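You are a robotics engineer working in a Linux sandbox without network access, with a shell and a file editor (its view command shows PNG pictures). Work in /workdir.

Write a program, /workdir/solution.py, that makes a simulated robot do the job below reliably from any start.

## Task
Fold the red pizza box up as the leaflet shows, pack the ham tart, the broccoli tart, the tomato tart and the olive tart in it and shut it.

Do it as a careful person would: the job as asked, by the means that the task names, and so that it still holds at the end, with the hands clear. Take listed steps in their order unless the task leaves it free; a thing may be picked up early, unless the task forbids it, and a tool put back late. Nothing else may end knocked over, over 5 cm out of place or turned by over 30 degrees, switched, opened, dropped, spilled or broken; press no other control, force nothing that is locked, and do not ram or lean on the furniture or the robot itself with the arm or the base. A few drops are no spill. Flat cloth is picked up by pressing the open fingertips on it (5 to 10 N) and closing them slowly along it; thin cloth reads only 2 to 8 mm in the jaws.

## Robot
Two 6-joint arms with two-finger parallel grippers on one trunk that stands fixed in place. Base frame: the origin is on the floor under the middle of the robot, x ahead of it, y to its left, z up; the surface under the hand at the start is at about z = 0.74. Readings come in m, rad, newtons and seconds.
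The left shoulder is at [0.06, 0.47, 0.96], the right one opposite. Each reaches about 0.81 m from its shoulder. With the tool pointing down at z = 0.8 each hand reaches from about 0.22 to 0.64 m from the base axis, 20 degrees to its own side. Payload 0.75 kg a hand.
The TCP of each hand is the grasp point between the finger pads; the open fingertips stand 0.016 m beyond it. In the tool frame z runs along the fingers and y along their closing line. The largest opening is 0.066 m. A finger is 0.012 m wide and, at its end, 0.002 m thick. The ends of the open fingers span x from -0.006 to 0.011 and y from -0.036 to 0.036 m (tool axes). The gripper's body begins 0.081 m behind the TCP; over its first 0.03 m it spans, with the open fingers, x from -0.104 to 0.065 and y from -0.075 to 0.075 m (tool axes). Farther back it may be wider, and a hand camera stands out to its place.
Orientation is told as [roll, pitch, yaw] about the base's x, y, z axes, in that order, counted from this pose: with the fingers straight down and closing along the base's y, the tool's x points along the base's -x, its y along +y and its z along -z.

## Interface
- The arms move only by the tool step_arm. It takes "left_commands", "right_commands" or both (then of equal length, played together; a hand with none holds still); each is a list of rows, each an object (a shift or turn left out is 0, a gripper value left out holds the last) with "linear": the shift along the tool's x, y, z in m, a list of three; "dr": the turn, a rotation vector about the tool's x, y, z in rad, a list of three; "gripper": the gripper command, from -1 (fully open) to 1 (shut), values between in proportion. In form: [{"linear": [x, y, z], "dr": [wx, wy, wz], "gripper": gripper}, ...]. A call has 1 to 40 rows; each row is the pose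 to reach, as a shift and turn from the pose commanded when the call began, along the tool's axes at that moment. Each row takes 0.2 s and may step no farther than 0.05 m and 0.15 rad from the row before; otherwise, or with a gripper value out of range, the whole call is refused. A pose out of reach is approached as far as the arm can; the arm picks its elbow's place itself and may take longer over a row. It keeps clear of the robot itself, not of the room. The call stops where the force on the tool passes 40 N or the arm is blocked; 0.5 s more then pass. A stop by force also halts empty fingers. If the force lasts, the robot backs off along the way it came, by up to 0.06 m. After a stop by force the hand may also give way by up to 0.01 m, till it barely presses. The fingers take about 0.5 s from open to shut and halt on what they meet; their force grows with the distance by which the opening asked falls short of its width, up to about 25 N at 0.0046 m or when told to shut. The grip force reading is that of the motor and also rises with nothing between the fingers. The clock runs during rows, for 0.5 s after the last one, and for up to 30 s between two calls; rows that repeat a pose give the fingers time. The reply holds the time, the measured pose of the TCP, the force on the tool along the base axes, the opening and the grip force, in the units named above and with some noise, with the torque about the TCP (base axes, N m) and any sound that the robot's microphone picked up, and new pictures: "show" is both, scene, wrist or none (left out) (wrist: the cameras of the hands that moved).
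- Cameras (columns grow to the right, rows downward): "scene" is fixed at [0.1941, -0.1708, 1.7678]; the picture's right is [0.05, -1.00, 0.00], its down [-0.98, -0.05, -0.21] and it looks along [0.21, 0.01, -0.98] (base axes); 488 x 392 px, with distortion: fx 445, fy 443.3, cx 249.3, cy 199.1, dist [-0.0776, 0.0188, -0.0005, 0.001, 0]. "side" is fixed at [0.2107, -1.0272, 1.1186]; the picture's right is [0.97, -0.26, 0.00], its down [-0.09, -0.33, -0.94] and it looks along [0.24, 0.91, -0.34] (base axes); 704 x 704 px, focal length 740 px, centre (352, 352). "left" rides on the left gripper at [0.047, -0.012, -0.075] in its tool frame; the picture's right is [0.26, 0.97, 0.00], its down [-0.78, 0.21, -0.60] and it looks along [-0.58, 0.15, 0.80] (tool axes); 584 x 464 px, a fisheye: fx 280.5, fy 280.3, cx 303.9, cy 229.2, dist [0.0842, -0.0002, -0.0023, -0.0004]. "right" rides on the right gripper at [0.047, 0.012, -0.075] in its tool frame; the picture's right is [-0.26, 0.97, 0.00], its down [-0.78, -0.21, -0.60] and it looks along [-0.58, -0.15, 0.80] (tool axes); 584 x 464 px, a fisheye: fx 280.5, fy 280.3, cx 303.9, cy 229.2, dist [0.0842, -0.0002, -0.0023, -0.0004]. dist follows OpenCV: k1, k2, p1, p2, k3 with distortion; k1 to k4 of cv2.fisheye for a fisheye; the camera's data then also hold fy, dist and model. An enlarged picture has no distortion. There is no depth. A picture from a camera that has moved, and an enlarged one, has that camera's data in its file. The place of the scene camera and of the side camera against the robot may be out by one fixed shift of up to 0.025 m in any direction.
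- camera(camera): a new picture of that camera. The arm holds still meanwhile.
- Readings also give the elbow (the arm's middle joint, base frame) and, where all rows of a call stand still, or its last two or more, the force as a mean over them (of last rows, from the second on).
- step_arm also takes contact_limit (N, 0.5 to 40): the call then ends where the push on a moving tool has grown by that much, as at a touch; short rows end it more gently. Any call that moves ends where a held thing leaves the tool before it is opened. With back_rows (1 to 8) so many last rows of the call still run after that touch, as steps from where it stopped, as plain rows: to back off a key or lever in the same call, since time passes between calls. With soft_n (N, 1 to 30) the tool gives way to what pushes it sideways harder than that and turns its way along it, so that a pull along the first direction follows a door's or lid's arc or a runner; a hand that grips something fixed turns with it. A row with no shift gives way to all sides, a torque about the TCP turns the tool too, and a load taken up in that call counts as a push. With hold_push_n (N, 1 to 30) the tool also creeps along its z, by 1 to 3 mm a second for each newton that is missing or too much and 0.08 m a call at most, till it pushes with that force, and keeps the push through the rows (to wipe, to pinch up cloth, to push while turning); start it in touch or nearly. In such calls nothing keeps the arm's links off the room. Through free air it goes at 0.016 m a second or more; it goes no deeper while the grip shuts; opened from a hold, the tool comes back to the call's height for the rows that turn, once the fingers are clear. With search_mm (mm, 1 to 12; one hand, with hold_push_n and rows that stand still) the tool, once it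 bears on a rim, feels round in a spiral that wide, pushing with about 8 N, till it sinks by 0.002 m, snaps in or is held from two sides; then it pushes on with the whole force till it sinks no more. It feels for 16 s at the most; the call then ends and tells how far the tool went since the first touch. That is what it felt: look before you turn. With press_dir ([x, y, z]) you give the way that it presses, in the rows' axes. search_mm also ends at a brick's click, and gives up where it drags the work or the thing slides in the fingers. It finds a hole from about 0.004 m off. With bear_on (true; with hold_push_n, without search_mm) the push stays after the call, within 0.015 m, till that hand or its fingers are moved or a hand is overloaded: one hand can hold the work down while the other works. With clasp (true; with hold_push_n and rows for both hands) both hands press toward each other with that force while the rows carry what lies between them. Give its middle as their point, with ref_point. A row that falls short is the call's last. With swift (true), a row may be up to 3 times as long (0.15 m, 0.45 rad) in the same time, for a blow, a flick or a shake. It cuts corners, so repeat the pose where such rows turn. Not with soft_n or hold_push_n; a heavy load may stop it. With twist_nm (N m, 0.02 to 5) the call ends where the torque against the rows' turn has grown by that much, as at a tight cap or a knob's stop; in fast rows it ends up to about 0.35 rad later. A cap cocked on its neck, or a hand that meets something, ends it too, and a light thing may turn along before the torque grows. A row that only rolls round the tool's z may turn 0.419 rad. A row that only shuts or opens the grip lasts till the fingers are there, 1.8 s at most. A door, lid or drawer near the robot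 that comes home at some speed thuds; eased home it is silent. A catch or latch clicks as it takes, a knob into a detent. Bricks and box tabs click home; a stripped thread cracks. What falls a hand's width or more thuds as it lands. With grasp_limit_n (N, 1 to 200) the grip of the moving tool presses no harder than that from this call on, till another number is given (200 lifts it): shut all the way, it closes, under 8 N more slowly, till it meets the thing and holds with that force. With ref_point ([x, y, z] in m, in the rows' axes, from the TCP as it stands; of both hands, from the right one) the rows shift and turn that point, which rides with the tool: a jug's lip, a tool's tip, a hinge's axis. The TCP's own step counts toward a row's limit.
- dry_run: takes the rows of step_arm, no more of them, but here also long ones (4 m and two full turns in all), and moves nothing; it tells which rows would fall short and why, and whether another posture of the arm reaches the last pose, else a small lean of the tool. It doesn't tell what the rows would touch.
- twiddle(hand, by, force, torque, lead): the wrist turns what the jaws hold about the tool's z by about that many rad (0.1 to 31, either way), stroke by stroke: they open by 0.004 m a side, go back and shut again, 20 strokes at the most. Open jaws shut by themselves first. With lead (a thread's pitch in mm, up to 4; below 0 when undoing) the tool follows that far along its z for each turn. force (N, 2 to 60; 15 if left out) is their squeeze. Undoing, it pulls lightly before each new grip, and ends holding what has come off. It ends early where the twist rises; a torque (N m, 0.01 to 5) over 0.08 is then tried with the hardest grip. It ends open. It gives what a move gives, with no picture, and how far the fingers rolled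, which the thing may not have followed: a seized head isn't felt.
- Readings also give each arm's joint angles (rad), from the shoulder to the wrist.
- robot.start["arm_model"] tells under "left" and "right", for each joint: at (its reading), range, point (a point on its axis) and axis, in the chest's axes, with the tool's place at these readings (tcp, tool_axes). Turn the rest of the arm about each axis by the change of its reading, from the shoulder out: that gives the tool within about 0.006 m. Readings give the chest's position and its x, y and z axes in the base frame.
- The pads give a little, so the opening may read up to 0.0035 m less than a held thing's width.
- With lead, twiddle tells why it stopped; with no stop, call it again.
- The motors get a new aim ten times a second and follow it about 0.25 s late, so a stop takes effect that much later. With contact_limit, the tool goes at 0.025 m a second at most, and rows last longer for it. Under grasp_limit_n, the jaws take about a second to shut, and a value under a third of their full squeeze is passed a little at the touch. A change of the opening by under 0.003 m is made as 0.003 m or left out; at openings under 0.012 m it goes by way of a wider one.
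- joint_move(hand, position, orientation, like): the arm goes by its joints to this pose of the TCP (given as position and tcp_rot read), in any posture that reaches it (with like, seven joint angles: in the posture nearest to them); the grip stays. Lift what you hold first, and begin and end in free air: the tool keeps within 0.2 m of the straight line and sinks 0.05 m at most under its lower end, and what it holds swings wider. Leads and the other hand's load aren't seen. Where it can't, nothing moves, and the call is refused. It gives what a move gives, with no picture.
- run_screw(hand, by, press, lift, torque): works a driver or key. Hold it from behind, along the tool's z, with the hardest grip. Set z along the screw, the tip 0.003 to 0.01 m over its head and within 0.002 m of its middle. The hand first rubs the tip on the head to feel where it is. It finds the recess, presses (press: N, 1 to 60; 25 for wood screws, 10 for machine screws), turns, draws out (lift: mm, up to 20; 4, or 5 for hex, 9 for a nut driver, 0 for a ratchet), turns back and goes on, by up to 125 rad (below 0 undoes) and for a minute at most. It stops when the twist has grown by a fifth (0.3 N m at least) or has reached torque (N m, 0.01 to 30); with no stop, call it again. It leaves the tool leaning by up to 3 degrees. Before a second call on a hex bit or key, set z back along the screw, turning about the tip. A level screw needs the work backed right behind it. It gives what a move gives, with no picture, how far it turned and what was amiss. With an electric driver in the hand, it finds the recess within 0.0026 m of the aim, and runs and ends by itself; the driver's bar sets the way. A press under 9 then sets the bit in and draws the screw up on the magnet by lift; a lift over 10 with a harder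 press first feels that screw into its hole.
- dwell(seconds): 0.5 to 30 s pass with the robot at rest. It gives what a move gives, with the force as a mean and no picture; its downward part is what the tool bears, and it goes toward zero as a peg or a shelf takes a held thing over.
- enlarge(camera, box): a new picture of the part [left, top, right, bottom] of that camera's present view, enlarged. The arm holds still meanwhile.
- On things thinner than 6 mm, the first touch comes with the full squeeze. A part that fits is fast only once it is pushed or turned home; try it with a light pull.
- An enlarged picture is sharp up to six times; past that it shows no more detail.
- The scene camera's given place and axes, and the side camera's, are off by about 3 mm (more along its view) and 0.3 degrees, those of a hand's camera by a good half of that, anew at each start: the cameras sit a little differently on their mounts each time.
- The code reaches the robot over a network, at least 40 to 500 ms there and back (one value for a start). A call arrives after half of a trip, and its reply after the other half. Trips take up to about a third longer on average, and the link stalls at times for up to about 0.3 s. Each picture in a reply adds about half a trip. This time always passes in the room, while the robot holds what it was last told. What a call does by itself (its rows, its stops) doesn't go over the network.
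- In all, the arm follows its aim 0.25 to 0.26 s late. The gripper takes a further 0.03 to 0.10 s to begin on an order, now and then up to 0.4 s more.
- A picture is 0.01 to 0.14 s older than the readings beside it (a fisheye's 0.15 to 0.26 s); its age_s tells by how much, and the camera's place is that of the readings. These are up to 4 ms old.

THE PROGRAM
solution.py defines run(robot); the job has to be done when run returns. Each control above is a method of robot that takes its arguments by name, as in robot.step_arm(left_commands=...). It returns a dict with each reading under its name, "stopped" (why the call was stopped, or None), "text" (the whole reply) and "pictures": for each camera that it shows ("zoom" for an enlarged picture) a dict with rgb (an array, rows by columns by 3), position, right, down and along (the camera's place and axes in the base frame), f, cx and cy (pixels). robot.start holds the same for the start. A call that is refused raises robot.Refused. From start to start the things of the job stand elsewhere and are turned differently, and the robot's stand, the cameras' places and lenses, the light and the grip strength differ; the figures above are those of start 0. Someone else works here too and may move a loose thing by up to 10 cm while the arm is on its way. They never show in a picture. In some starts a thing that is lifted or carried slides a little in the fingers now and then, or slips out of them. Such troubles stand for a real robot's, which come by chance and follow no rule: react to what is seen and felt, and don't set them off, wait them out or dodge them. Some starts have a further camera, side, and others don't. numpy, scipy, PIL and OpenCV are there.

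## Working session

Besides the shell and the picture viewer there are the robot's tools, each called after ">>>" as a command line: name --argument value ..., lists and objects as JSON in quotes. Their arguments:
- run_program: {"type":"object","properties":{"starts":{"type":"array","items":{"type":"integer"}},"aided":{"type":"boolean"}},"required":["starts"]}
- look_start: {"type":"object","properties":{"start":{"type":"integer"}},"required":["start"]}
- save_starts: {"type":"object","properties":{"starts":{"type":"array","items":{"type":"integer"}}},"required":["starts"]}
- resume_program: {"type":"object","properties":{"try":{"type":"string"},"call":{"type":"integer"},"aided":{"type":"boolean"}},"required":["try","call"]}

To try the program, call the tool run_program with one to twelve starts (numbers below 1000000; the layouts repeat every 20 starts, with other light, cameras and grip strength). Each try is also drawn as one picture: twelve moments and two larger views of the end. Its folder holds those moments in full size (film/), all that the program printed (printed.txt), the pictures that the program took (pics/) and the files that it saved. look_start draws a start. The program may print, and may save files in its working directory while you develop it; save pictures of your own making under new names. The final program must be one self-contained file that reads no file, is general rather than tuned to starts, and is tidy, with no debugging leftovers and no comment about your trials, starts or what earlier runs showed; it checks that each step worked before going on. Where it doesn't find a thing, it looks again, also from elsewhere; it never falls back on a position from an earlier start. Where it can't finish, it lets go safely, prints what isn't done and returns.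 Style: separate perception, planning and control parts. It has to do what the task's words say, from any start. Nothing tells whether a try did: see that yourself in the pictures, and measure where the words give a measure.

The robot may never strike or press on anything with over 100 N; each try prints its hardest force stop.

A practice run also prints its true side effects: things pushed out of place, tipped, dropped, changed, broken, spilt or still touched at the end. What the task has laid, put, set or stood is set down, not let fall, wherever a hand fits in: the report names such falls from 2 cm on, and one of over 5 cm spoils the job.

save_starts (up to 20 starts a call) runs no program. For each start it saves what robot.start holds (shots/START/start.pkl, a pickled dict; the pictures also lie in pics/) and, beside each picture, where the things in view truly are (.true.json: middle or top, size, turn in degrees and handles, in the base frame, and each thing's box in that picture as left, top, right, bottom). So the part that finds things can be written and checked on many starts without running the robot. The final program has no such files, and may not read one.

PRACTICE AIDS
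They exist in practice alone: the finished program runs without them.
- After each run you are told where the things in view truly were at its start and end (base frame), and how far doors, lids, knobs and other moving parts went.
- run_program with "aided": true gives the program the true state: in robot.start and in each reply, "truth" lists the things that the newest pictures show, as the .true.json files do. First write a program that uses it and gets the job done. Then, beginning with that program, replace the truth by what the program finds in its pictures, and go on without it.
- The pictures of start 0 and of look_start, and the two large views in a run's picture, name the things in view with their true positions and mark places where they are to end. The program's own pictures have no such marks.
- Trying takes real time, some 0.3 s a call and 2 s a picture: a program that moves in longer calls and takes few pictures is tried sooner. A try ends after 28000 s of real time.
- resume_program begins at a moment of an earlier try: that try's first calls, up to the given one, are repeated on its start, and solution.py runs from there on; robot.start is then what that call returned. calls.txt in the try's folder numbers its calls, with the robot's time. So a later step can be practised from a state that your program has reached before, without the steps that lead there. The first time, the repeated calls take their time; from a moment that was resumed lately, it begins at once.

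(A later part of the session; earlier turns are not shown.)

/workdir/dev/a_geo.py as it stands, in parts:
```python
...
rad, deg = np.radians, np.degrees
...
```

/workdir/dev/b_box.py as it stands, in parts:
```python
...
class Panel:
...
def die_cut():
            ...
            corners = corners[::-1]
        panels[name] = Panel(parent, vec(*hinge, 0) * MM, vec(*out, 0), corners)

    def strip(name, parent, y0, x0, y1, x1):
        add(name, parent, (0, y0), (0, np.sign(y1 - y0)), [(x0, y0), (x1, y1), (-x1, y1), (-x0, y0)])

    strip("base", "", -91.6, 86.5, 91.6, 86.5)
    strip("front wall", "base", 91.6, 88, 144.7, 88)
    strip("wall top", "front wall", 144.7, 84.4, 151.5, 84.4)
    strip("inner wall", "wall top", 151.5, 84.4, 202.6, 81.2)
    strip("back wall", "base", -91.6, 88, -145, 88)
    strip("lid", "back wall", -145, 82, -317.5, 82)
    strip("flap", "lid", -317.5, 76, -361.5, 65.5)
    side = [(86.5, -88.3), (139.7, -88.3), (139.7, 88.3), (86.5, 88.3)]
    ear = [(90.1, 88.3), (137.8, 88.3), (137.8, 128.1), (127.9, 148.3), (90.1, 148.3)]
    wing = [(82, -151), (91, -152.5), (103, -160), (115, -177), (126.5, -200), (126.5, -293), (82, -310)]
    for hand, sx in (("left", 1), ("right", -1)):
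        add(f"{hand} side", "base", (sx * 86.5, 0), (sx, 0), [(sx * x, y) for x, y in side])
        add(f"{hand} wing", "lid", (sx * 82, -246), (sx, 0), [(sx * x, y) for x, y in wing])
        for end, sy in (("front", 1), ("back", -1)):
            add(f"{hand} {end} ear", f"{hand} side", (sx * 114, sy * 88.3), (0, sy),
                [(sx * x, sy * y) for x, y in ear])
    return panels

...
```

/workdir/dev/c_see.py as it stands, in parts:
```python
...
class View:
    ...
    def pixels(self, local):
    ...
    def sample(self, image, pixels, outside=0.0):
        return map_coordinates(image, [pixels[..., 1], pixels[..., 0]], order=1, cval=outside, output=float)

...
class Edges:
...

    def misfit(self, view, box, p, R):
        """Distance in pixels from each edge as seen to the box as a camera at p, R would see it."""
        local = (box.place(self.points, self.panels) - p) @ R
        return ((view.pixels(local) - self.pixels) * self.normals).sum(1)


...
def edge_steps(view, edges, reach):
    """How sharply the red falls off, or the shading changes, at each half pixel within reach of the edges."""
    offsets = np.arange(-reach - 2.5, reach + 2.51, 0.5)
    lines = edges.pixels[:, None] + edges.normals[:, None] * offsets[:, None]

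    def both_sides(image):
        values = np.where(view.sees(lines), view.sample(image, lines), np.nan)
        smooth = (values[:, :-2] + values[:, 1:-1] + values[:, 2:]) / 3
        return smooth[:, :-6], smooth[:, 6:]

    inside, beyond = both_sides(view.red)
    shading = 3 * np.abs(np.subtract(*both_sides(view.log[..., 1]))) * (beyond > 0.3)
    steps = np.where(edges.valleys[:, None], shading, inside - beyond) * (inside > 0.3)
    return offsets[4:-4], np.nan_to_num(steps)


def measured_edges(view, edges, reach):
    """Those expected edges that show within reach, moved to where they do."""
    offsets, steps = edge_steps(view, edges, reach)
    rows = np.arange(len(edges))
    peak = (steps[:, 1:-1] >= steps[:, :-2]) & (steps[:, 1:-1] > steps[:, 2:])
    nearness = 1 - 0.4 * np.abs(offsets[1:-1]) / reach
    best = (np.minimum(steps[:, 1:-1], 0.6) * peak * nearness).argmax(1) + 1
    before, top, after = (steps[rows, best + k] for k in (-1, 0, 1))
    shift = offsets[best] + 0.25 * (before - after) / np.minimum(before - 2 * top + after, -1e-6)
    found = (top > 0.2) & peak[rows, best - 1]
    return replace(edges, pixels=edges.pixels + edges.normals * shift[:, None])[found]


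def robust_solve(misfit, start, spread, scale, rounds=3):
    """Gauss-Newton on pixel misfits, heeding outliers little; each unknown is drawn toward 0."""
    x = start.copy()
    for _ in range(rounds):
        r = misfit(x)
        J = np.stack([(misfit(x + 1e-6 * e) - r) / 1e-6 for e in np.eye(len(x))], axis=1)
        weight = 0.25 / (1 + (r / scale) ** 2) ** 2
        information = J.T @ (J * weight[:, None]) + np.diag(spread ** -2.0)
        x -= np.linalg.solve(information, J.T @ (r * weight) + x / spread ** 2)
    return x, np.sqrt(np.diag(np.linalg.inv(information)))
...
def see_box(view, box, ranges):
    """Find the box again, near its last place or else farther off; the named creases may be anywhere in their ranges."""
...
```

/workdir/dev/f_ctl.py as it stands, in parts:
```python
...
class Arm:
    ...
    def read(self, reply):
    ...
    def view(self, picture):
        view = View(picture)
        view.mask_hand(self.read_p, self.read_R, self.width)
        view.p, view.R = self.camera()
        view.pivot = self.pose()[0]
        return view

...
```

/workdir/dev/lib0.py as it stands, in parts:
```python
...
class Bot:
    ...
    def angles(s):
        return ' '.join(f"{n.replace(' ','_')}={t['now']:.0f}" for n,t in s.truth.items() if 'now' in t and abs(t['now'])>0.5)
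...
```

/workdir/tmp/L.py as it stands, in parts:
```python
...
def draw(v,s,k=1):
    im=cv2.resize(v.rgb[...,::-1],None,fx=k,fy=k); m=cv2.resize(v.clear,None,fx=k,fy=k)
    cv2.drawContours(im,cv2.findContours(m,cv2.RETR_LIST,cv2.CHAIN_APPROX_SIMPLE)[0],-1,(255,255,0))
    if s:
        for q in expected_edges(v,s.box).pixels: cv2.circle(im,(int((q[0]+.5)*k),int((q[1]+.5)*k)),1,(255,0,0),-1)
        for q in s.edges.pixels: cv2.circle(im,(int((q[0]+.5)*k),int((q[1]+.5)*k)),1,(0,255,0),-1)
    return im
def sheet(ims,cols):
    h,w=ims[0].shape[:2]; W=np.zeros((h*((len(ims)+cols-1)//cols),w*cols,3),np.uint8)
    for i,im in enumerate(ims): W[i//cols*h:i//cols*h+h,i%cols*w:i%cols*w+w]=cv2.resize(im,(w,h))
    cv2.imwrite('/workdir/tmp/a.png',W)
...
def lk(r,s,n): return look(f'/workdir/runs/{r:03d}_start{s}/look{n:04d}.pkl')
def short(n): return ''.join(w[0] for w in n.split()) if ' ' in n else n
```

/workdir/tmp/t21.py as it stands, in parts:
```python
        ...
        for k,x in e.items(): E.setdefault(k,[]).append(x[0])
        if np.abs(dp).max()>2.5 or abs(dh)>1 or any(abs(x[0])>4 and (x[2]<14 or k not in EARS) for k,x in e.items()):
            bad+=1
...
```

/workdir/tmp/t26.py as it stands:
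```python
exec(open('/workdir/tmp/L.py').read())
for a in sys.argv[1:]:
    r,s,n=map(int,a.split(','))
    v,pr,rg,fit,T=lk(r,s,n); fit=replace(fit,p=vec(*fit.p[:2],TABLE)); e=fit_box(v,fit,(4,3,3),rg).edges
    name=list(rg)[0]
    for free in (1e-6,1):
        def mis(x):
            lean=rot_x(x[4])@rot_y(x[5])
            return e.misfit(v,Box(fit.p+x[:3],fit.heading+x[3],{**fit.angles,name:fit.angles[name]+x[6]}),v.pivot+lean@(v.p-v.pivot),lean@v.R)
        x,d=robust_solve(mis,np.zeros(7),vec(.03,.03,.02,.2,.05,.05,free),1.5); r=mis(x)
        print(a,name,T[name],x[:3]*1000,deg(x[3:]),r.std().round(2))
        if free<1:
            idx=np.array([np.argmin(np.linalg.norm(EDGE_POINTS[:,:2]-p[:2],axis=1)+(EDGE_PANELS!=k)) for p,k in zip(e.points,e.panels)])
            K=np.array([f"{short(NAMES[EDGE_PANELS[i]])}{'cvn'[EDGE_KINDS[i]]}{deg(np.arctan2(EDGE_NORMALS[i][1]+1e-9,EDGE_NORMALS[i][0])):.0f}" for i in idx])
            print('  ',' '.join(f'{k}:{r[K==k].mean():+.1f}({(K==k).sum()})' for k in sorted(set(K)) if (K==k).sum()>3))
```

```bash
cd /workdir && python3 - <<'EOF'
s=open('dev/c_see.py').read()
s=s.replace('''    found = (top > 0.2) & peak[rows, best - 1]
    return replace(edges, pixels=edges.pixels + edges.normals * shift[:, None])[found]
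''','''    found = (top > 0.2) & peak[rows, best - 1]
    return sharpened(view, edges.moved(shift)[found])


def sharpened(view, edges):
    """Red bleeds into shadows, so move each edge to where the colour is halfway between its two sides."""
    lines = edges.lines(np.arange(-4, 2.6, 0.5))
    colours = np.stack([view.sample(view.rgb[..., k], lines) for k in range(3)], axis=-1)
    colours -= colours[:, -2:].mean(1, keepdims=True)
    inside = colours[:, :2].mean(1, keepdims=True)
    share = np.clip((colours * inside).sum(2) / ((inside ** 2).sum(2) + 1e-6), 0, 1)
    return edges.moved(share.sum(1) / 2 - 4.25)
''')
s=s.replace('''    def misfit(self, view, box, p, R):''','''    def moved(self, shifts):
        return replace(self, pixels=self.pixels + self.normals * shifts[:, None])

    def lines(self, offsets):
        """For each point, the pixels at these distances across the edge."""
        return self.pixels[:, None] + self.normals[:, None] * offsets[:, None]

    def misfit(self, view, box, p, R):''')
s=s.replace("    lines = edges.pixels[:, None] + edges.normals[:, None] * offsets[:, None]\n","    lines = edges.lines(offsets)\n")
open('dev/c_see.py','w').write(s)
EOF
python3 tmp/t26.py 62,16,58 62,13,127 62,13,543;  python3 tmp/t24.py '062_start*/look*' | sed 's/~[0-9.]*//g'
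```

```text
62,16,58 right side 29.1 [1.9 0.3 0.5] [ 0.   0.  -0.1 -0. ] 0.4
   basec-90:+0.0(7) iwc176:+1.0(12) iwc90:-0.0(17) lbec-26:+0.2(5) lbec-90:+0.4(9) lbec0:+0.3(9) lbec180:+1.0(13) lsc0:+0.0(42) rfec154:+0.3(5) rfec180:-0.1(9) rfec90:+0.2(9) rsc180:-0.2(41) rsv0:-0.1(43)
62,16,58 right side 29.1 [2.4 0.3 0.4] [-0.   0.  -0.1 -1.2] 0.33
62,13,127 left side 28.8 [ 3.8  2.6 -0.9] [ 0.   0.3 -1.2  0. ] 0.37
   basec-90:-0.1(6) iwc4:+0.1(12) iwc90:+0.2(8) lfec0:-0.1(9) lfec26:-0.4(5) lfec90:-0.1(9) lsc0:+0.2(43) lsv180:+0.2(42) rsc180:+0.1(30) rsv0:+0.3(26)
62,13,127 left side 28.8 [ 4.2  2.3 -0.7] [ 0.   0.3 -1.2  1.2] 0.37
62,13,543 right wing 28.1 [5.4 0.7 2.9] [-0.6  0.2 -0.5 -0. ] 0.45
   flapc-167:+0.0(10) flapc-90:+0.1(7) lwc-69:+0.5(4) lwc0:-0.3(22) lwc27:+0.1(6) lwc35:+0.4(4) lwv180:-0.6(9) rwc-111:+0.1(11) rwc145:+0.8(4) rwc153:-0.1(6) rwc180:-0.3(22) rwv0:-0.1(39)
62,13,543 right wing 28.1 [ 6.  -0.2  2.9] [-0.6  0.1 -0.6 -1.9] 0.4
lens 0.467 0.453
cx:-3.27 cy:+2.44 f:+0.08 k1:+1.01
edges 0.467 0.391
all 0.467 0.376
basec-90:-0.22 basec0:+0.20 basen0:-1.15 bwc-90:+0.57 bwc0:-1.32 earc0:-0.22 earc180:-0.39 earc26:+0.13 earc90:+0.23 earv-90:-0.99 flapc-13:+0.07 flapc-90:+0.00 flapv90:+1.33 fwc0:-0.14 fwc90:+0.72 fwv-90:+0.33 iwc4:-0.50 iwc90:+0.40 iwv-90:-0.71 lidc-90:+0.29 lidc0:+0.27 lidn0:-0.12 sidec0:-0.21 sidec90:+0.05 siden-90:+0.28 siden90:-0.06 sidev180:-0.42 wingc-69:+0.24 wingc0:-0.05 wingc27:-0.49 wingc35:-0.93 wingc58:-1.10 wingc81:-0.83 wingv180:+0.36 wtc0:-0.64 wtn90:-0.47 Hear:+0.22 Hflap:-0.47 Hfw:-0.64 Hiw:+0.19 Hside:+0.27 Hwing:+0.04 Hwt:-0.01 Zear:-0.40 Zflap:+0.48 Zfw:+0.66 Ziw:+0.03 Zside:+0.22 Zwing:+0.02 Zwt:+0.09 cx:-2.08 cy:+2.57 f:+0.09 k1:+0.65
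```

```bash
cd /workdir && python3 - <<'EOF'
s=open('dev/b_box.py').read()
s=s.replace('strip("back wall", "base", -91.6, 88, -145, 88)','strip("back wall", "base", -91.6, 87, -145, 87)')
s=s.replace('144.7, 84.4, 151.5, 84.4)','144.7, 84, 151.5, 84)').replace('151.5, 84.4, 202.6, 81.2)','151.5, 84, 202.8, 80.8)')
s=s.replace("ear = [(90.1, 88.3), (137.8, 88.3), (137.8, 128.1), (127.9, 148.3), (90.1, 148.3)]","ear = [(90.4, 88.3), (137.7, 88.3), (137.7, 128.3), (127.9, 148.3), (90.4, 148.3)]")
s=s.replace("wing = [(82, -151), (91, -152.5), (103, -160), (115, -177), (126.5, -200), (126.5, -293), (82, -310)]","wing = [(82, -151.6), (91, -153.5), (102.4, -161), (114.3, -177.4), (126.5, -200.6), (126.5, -293), (82, -310)]")
open('dev/b_box.py','w').write(s)
EOF
sed -i 's/np.abs(dp).max()>2.5 or abs(dh)>1/np.abs(dp).max()>4 or abs(dh)>1/' tmp/t21.py; python3 tmp/t21.py '062_start*/look*'
```

```text
13/0048 [ 1.1 -0.9] -0.3 s0.87 n222 dl44 rs:16-10~5 rbe:0+4~3
13/0198 [1.8 1. ] -0.5 s0.82 n252 dl-57 rfe:-13+8~11
13/0242 [-1.   1.6] -0.1 s0.93 n217 dl-66 rbe:-14+14~11
13/0474 [-0.2  2. ] 0.1 s0.83 n138 dl-637 fw:90+4~7 iw:179-19~0
13/0531 [ 3.9 -0.3] -0.6 s0.66 n95 dl336 rw:21-18~9
13/0555 [ 4.6 -1.4] -0.9 s0.69 n123 dl90 
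13/0565 [-5.6  1. ] 0.9 s0.36 n63 dl-647 rw:91+4~2
13/0576 [-0.4 -0.7] 0.1 s0.81 n105 dl-91 flap:21-25~5
13/0585 [1.5 1.5] -0.3 s0.68 n111 dl-77 flap:33-5~2
13/0817 [-0.6  2. ] -1.3 s0.76 n77 dl-561 
16/0089 [0.  0.9] -0.1 s0.94 n204 dl-35 rbe:-22+19~13
16/0190 [ 0.8 -0.4] -0.0 s0.88 n211 dl-123 rfe:-22+14~11
16/0451 [0.5 0.9] -0.1 s0.91 n176 dl-95 iw:179-17~0
16/0520 [ 2.3 -1.1] -0.3 s0.72 n96 dl-65 rw:21-30~4
16/0530 [ 4.8 -1.3] -0.5 s0.74 n123 dl-190 
16/0624 [0.1 1.5] 0.2 s0.88 n274 dl862 flap:51-6~7
16/0810 [-1.   2.2] -1.5 s0.80 n102 dl-320 
29/0223 [ 0.4 -0.5] 0.0 s0.92 n223 dl146 rfe:-21-6~11
29/0270 [ 2.2 -0. ] -0.3 s0.84 n247 dl1080 rs:88-2~1 rbe:-21+6~11
29/0460 [0.2 0.2] 0.0 s0.85 n294 dl-102 fw:46+3~1 iw:46-6~0
29/0493 [ 0.1 -0.2] 0.0 s0.88 n212 dl-108 fw:90+3~2 iw:179-22~0
3/0242 [ 0.4 -0.3] 0.0 s0.91 n222 dl224 rfe:-24-8~11
3/0501 [0.1 1.8] 0.1 s0.85 n145 dl-668 fw:90+5~6 iw:179-19~0
3/0574 [ 0.1 -0.5] -0.1 s0.72 n96 dl0 rw:21-24~6
3/0629 [0.4 0.9] -0.1 s0.78 n121 dl-38 flap:30-5~2
3/0671 [-0.   3.1] -0.0 s0.86 n331 dl4299 flap:50-4~6
3/0874 [-13.5  87.4] -8.6 s0.10 n24 dl4179 bw:16+76~21 lid:44-44~33
8/0164 [-0.7  1.1] -0.4 s0.93 n98 dl408 lfe:-10+14~2 lbe:-10+10~14
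28 bad of 330 t 0.8397552504683986
rs:-0.3/2.3 rfe:0.0/6.6 rbe:0.0/4.5 ls:0.9/1.9 lfe:-0.3/1.2 lbe:0.0/10.4 iw:-0.4/2.4 fw:0.4/2.4 lw:-0.5/1.4 rw:0.3/14.0 flap:-2.6/5.8 lid:1.0/10.8 bw:76.3/76.3
```

```bash
cd /workdir && cat > tmp/t23.py <<'EOF'
exec(open('/workdir/tmp/L.py').read())
ims=[]
for a in sys.argv[1:]:
    r,s,n=map(int,a.split(','))
    v,pr,rg,fit,T=lk(r,s,n); seen=see_box(v,pr,rg); b=seen.box
    print(a,f'{seen.share:.2f}',b.p*1000,f'h{deg(b.heading):.1f}',' '.join(f"{short(k)}:{deg(b.angles[k]):.0f}~{deg(seen.doubt[k]):.0f}(T{T.get(k,np.nan):.0f})" for k in rg))
    ims.append(draw(v,seen)[:380])
sheet(ims,min(3,len(ims)))
EOF
python3 tmp/t23.py 62,13,458 62,13,631 62,13,782 62,13,817 62,3,671 62,3,874
```

```text
62,13,458 0.70 [ 407.9 -265.7  739.7] h-0.0 
62,13,631 0.85 [ 381.4 -223.1  740.5] h0.7 bw:29~1(Tnan) lid:20~2(T18) flap:44~6(T48)
62,13,782 0.80 [ 379.7 -212.3  740.1] h-0.9 bw:27~1(Tnan) lid:19~2(T17)
62,13,817 0.76 [ 379.5 -212.5  739.7] h-2.3 bw:85~5(Tnan) lid:95~33(T94)
62,3,671 0.86 [ 383.4 -217.6  740.3] h-0.0 bw:21~1(Tnan) lid:24~2(T23) flap:46~6(T50)
62,3,874 0.10 [ 386.9 -220.7  739.9] h2.1 bw:92~21(T16) lid:0~33(T44)
```

View /workdir/tmp/a.png

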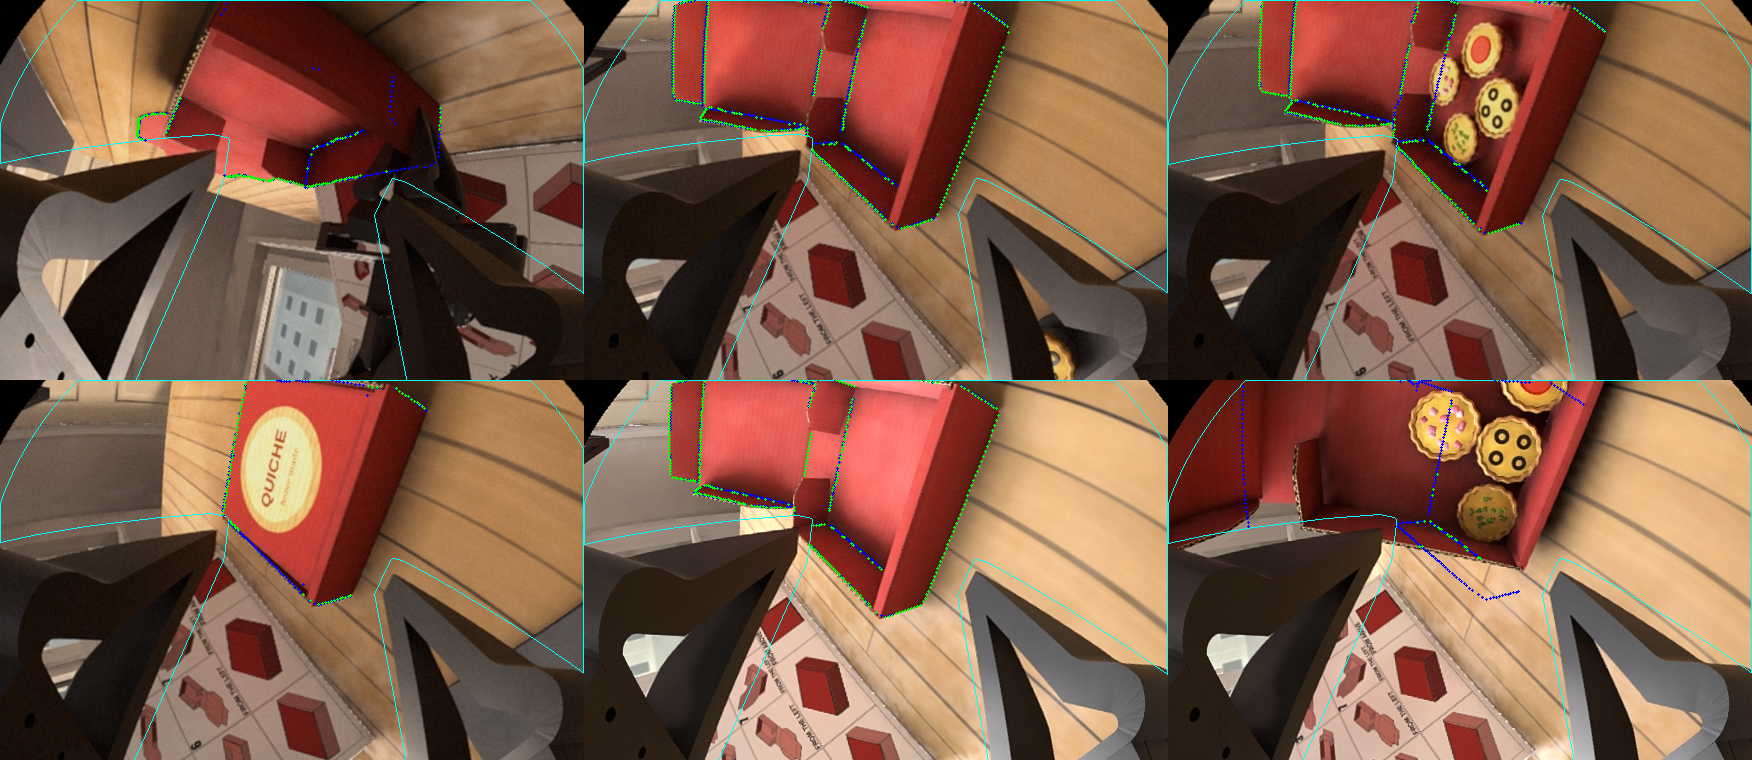

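```bash
cd /workdir && cat lg; ./lg 062 1 '== ' 'FAIL' | cut -c1-120 | head -60; ./lg 062 3 'lifted' '## 6' | cut -c1-150; ./lg 062 13 'lifted' '## 6'| cut -c1-150;  ./lg 062 16 'lifted' '## 6'| cut -c1-150; ./lg 062 13 '## 10' '## 11'| cut -c1-150
```

```text
#!/bin/bash
# lg run start from_pattern to_pattern
sed -n "/${3:-.}/,/${4:-ZZZZ}/p" runs/$1_start$2/log.txt | sed 's/  saw#/s/; s/ \+/ /g; s/\[ /[/g; s/ \]/]/g; s/the force on the tool passed its limit at //; s/(the readings.*//' | cut -c1-125
== right side -0.0 -1 -8.0 0.6
s36 n187 0.84 [365.1 -330.] z-0.2 h20.6 [-4. 5.] 
lift w 63.6 58.0 47.6 T0
s48 n185 0.83 [367.8 -329.6] z0.2 h20.4 [-4. 4.] rs:0 rfe:0 rbe:0
lift w 63.6 58.4 48.2 T3
s60 n188 0.84 [368.4 -329.] z0.5 h20.7 [-5. 5.] rs:3 rfe:0 rbe:0
lift w 63.2 58.4 48.8 T5
s72 n184 0.84 [373.3 -326.] z0.7 h20.6 [-5. 5.] rs:4 rfe:-0 rbe:0
lift w 63.1 55.6 43.6 T5
s83 n185 0.84 [384.6 -323.6] z0.9 h19.9 [-5. 5.] rs:5 rfe:-0 rbe:0
lift w 63.1 54.8 46.4 T40
s95 n179 0.82 [397.1 -322.7] z1.0 h19.1 [-6. 4.] rs:14 rfe:-0 rbe:0
lift w 62.7 55.4 47.6 T51
s105 n162 0.74 [407.4 -322.8] z1.2 h18.3 [-7. 5.] rs:22 rfe:-0 rbe:0
lift w 62.5 55.8 48.8 T66
s114 n173 0.78 [411.2 -322.6] z1.3 h18.2 [-6. 4.] rs:31 rfe:-0 rbe:0
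over 19.6 125.0 w 13.7 12.6 0.0 a 1.0 -2.7 F 16.3 T108
s125 n118 0.61 [428. -317.2] z1.2 h17.1 [-5. 5.] rs:54 rfe:-0 rbe:0
over 35.2 158.0 w 13.8 16.8 8.9 a 3.4 -1.5 F 26.7 T139
dwelt T140
s135 n161 0.90 [437.9 -314.] z1.1 h16.6 [-4. 5.] rs:83 rfe:0 rbe:0
 !! 140 ['stopped in row 28 (right hand): 41 N 
over 45.0 164.7 w 13.3 15.0 5.9 a 8.6 3.6 F 8.7 T144
s144 n129 0.91 [448.7 -310.9] z1.0 h15.7 [-4. 5.] rs:84 rfe:-5 rbe:-5
 !! 150 ['stopped in row 28 (right hand): 41 N 
over 45.0 164.7 w 13.3 26.4 0.1 a 0.3 0.2 F 2.1 T137
s154 n132 0.91 [458.2 -308.1] z0.9 h15.5 [-4. 5.] rs:85 rfe:-7 rbe:-7
 !! 162 ['stopped in row 27 (right hand): 40 N 
over 45.0 164.7 w 13.3 27.0 0.0 a 2.3 -1.2 F 7.0 T133
s166 n121 0.87 [470.3 -305.] z0.8 h14.8 [-5. 5.] rs:86 rfe:-8 rbe:-8
FAIL fold the sides up the right side won't stay folded
lifted 2.2 1.9 [-0.3 -1.9 -1.7] [-0.9 0.2 -7.8] T?+45+33
s671 n191 0.81 [383.4 -220.7] z0.4 h-0.0 [-2. -7.] bw? lid:23 flap:50
## 6 raise the back wall call 671 t 1682
lifted 2.0 2.0 [0.7 -1.6 -2.5] [-0.1 -0.4 -0.4] T?+32+32
s631 n213 0.85 [381.6 -224.8] z-0.4 h0.7 [-2. -2.] bw? lid:18 flap:48
## 6 raise the back wall call 631 t 1566
lifted 1.9 1.9 [1.5 -2. -2.2] [0.2 -0.7 -9.8] T?+29+34
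s624 n188 0.87 [381.3 -220.7] z-1.6 h1.0 [-1. -5.] bw? lid:13 flap:51
## 6 raise the back wall call 624 t 1650
## 10 pack the olive tart call 779 t 1889
s782 n187 0.79 [379.6 -214.4] z-0.6 h-1.2 [-2. -1.] bw? lid:17
69 T90+68+48 [382. -213.] R [-1.1 0.8 1.1] L [-1. -1.3 -4.]
69 48 T90+68+55 [382. -213.] R [-1.6 2. 1.3] L [-0.7 -0. 2.2]
69 65 T90+68+74 [382. -212.] R [-1.8 3.1 1.5] L [-0.5 -0.7 2.5]
69 78 T90+68+87 [382. -212.] R [-1.8 3.2 1.4] L [-0.5 -1.4 3.4]
70 90 T90+68+105 [382. -211.] R [-2.4 3.1 1.1] L [-2. -3.9 3.2]
72 97 T90+70+117 [382. -211.] R [-2. 3.2 1.5] L [-1.2 -6.2 9.7]
74 100 T90+72+125 [382. -211.] R [-1.5 3.6 1.4] L [-1.5 -6.9 15.4]
77 99 T90+74+131 [383. -211.] R [-0.6 2.9 2.7] L [-0.7 -8.8 27.5]
 !! 808 ['stopped in row 2 (left hand): 40 N 
80 99 T90+75+134 [384. -212.] R [0. 0. 0.] L [0. 0. 0.]
83 T87+84+92 [384. -212.] R [-0.7 -0.4 1.7] L [1.3 -11.2 32.]
93 T88+94+86 [383. -212.] R [-1.2 -1.1 0.2] L [1.6 -4.1 16.5]
s817 n76 0.92 [380. -214.5] z-0.8 h-0.9 [-2. -0.] wt:87 iw:92 bw? lid:94
## 11 shut the lid call 818 t 1978
```

```bash
cd /workdir && for s in 3 8 13 16 29; do echo "-- $s"; ./lg 062 $s '== .* side' '## 1' | awk '/^==/{printf "\n%s %s %s %s:",$2,$4,$5,$6} /^lift/{printf " L%.0f/%s",$3-$4,$6} /^over/{printf " O%s,a%s,%s,F%.0f,%s",$2,$9,$10,$12,$13} /^s[0-9]/{printf " @%.0f",substr($4,2)}'; echo; done
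```

```text
-- 3

right 0 1 0.0: @406 L1/T0 @407 L2/T0 @408 L3/T0 @409 L3/T5 @410 L3/T42 @414 L2/T56 @419 L3/T70 @427 O21.2,a0.7,0.2,F20,T120 @434 O41.8,a4.1,1.2,F30,T144 @439 @393
left 0 -1 0.0: @393 L1/T4 @391 L-1/T47 @390 L-0/T66 @383 O19.5,a1.7,-0.2,F17,T120 @372 O41.4,a2.5,1.2,F19,T144 @366 @395
-- 8

right -0.1 -1 -8.0: @371 L1/T44 @369 L4/T62 @370 L2/T69 @378 O21.4,a-1.4,-1.6,F14,T105 @403 O34.2,a3.3,-0.5,F31,T143 @411 @392
left 0 -1 -8.0: @392 L1/T6 @390 L3/T46 @385 L-1/T66 @384 O19.5,a-0.0,0.4,F17,T108 @360 O36.3,a3.2,2.3,F19,T140 @352 @394
-- 13

right -0.0 -1 -8.0: @369 L4/T42 @368 L2/T62 @366 L1/T77 @366 O23.0,a3.3,-0.3,F24,T118 @372 O41.2,a4.1,-0.4,F30,T143 @385 @393
left 0 -1 -8.0: @392 L0/T44 @390 L1/T63 @389 L-0/T80 @387 O24.3,a1.9,0.1,F17,T124 @379 O43.7,a2.3,1.6,F20,T144 @373 @395
-- 16

right 0 1 0.0: @421 L1/T43 @419 L3/T62 @420 L2/T78 @423 O23.8,a4.0,-0.3,F24,T117 @434 O40.8,a4.9,0.2,F27,T145 @448 @395
left 0 -1 0.0: @395 L1/T12 @392 L1/T47 @380 L-0/T74 @379 O22.2,a1.8,0.2,F19,T120 @368 O41.9,a3.8,1.6,F21,T144 @362 @395
-- 29

left 0.1 -1 0.0: @339 L2/T0 @335 L-1/T16 @332 L-1/T61 @326 L-2/T80 @323 O24.2,a1.6,0.0,F20,T116 @308 O38.9,a3.1,2.1,F24,T141 @301 @395
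right 0 -1 0.0: @396 L1/T44 @395 L0/T56 @402 L0/T75 @405 O22.5,a2.4,-0.4,F22,T112 @432 O37.7,a4.0,1.5,F4,T131 @445 O45.0,a5.6,1.8,F4,T136 @459 O45.0,a1.2,-0.1,F25,T147 @478 @395
```

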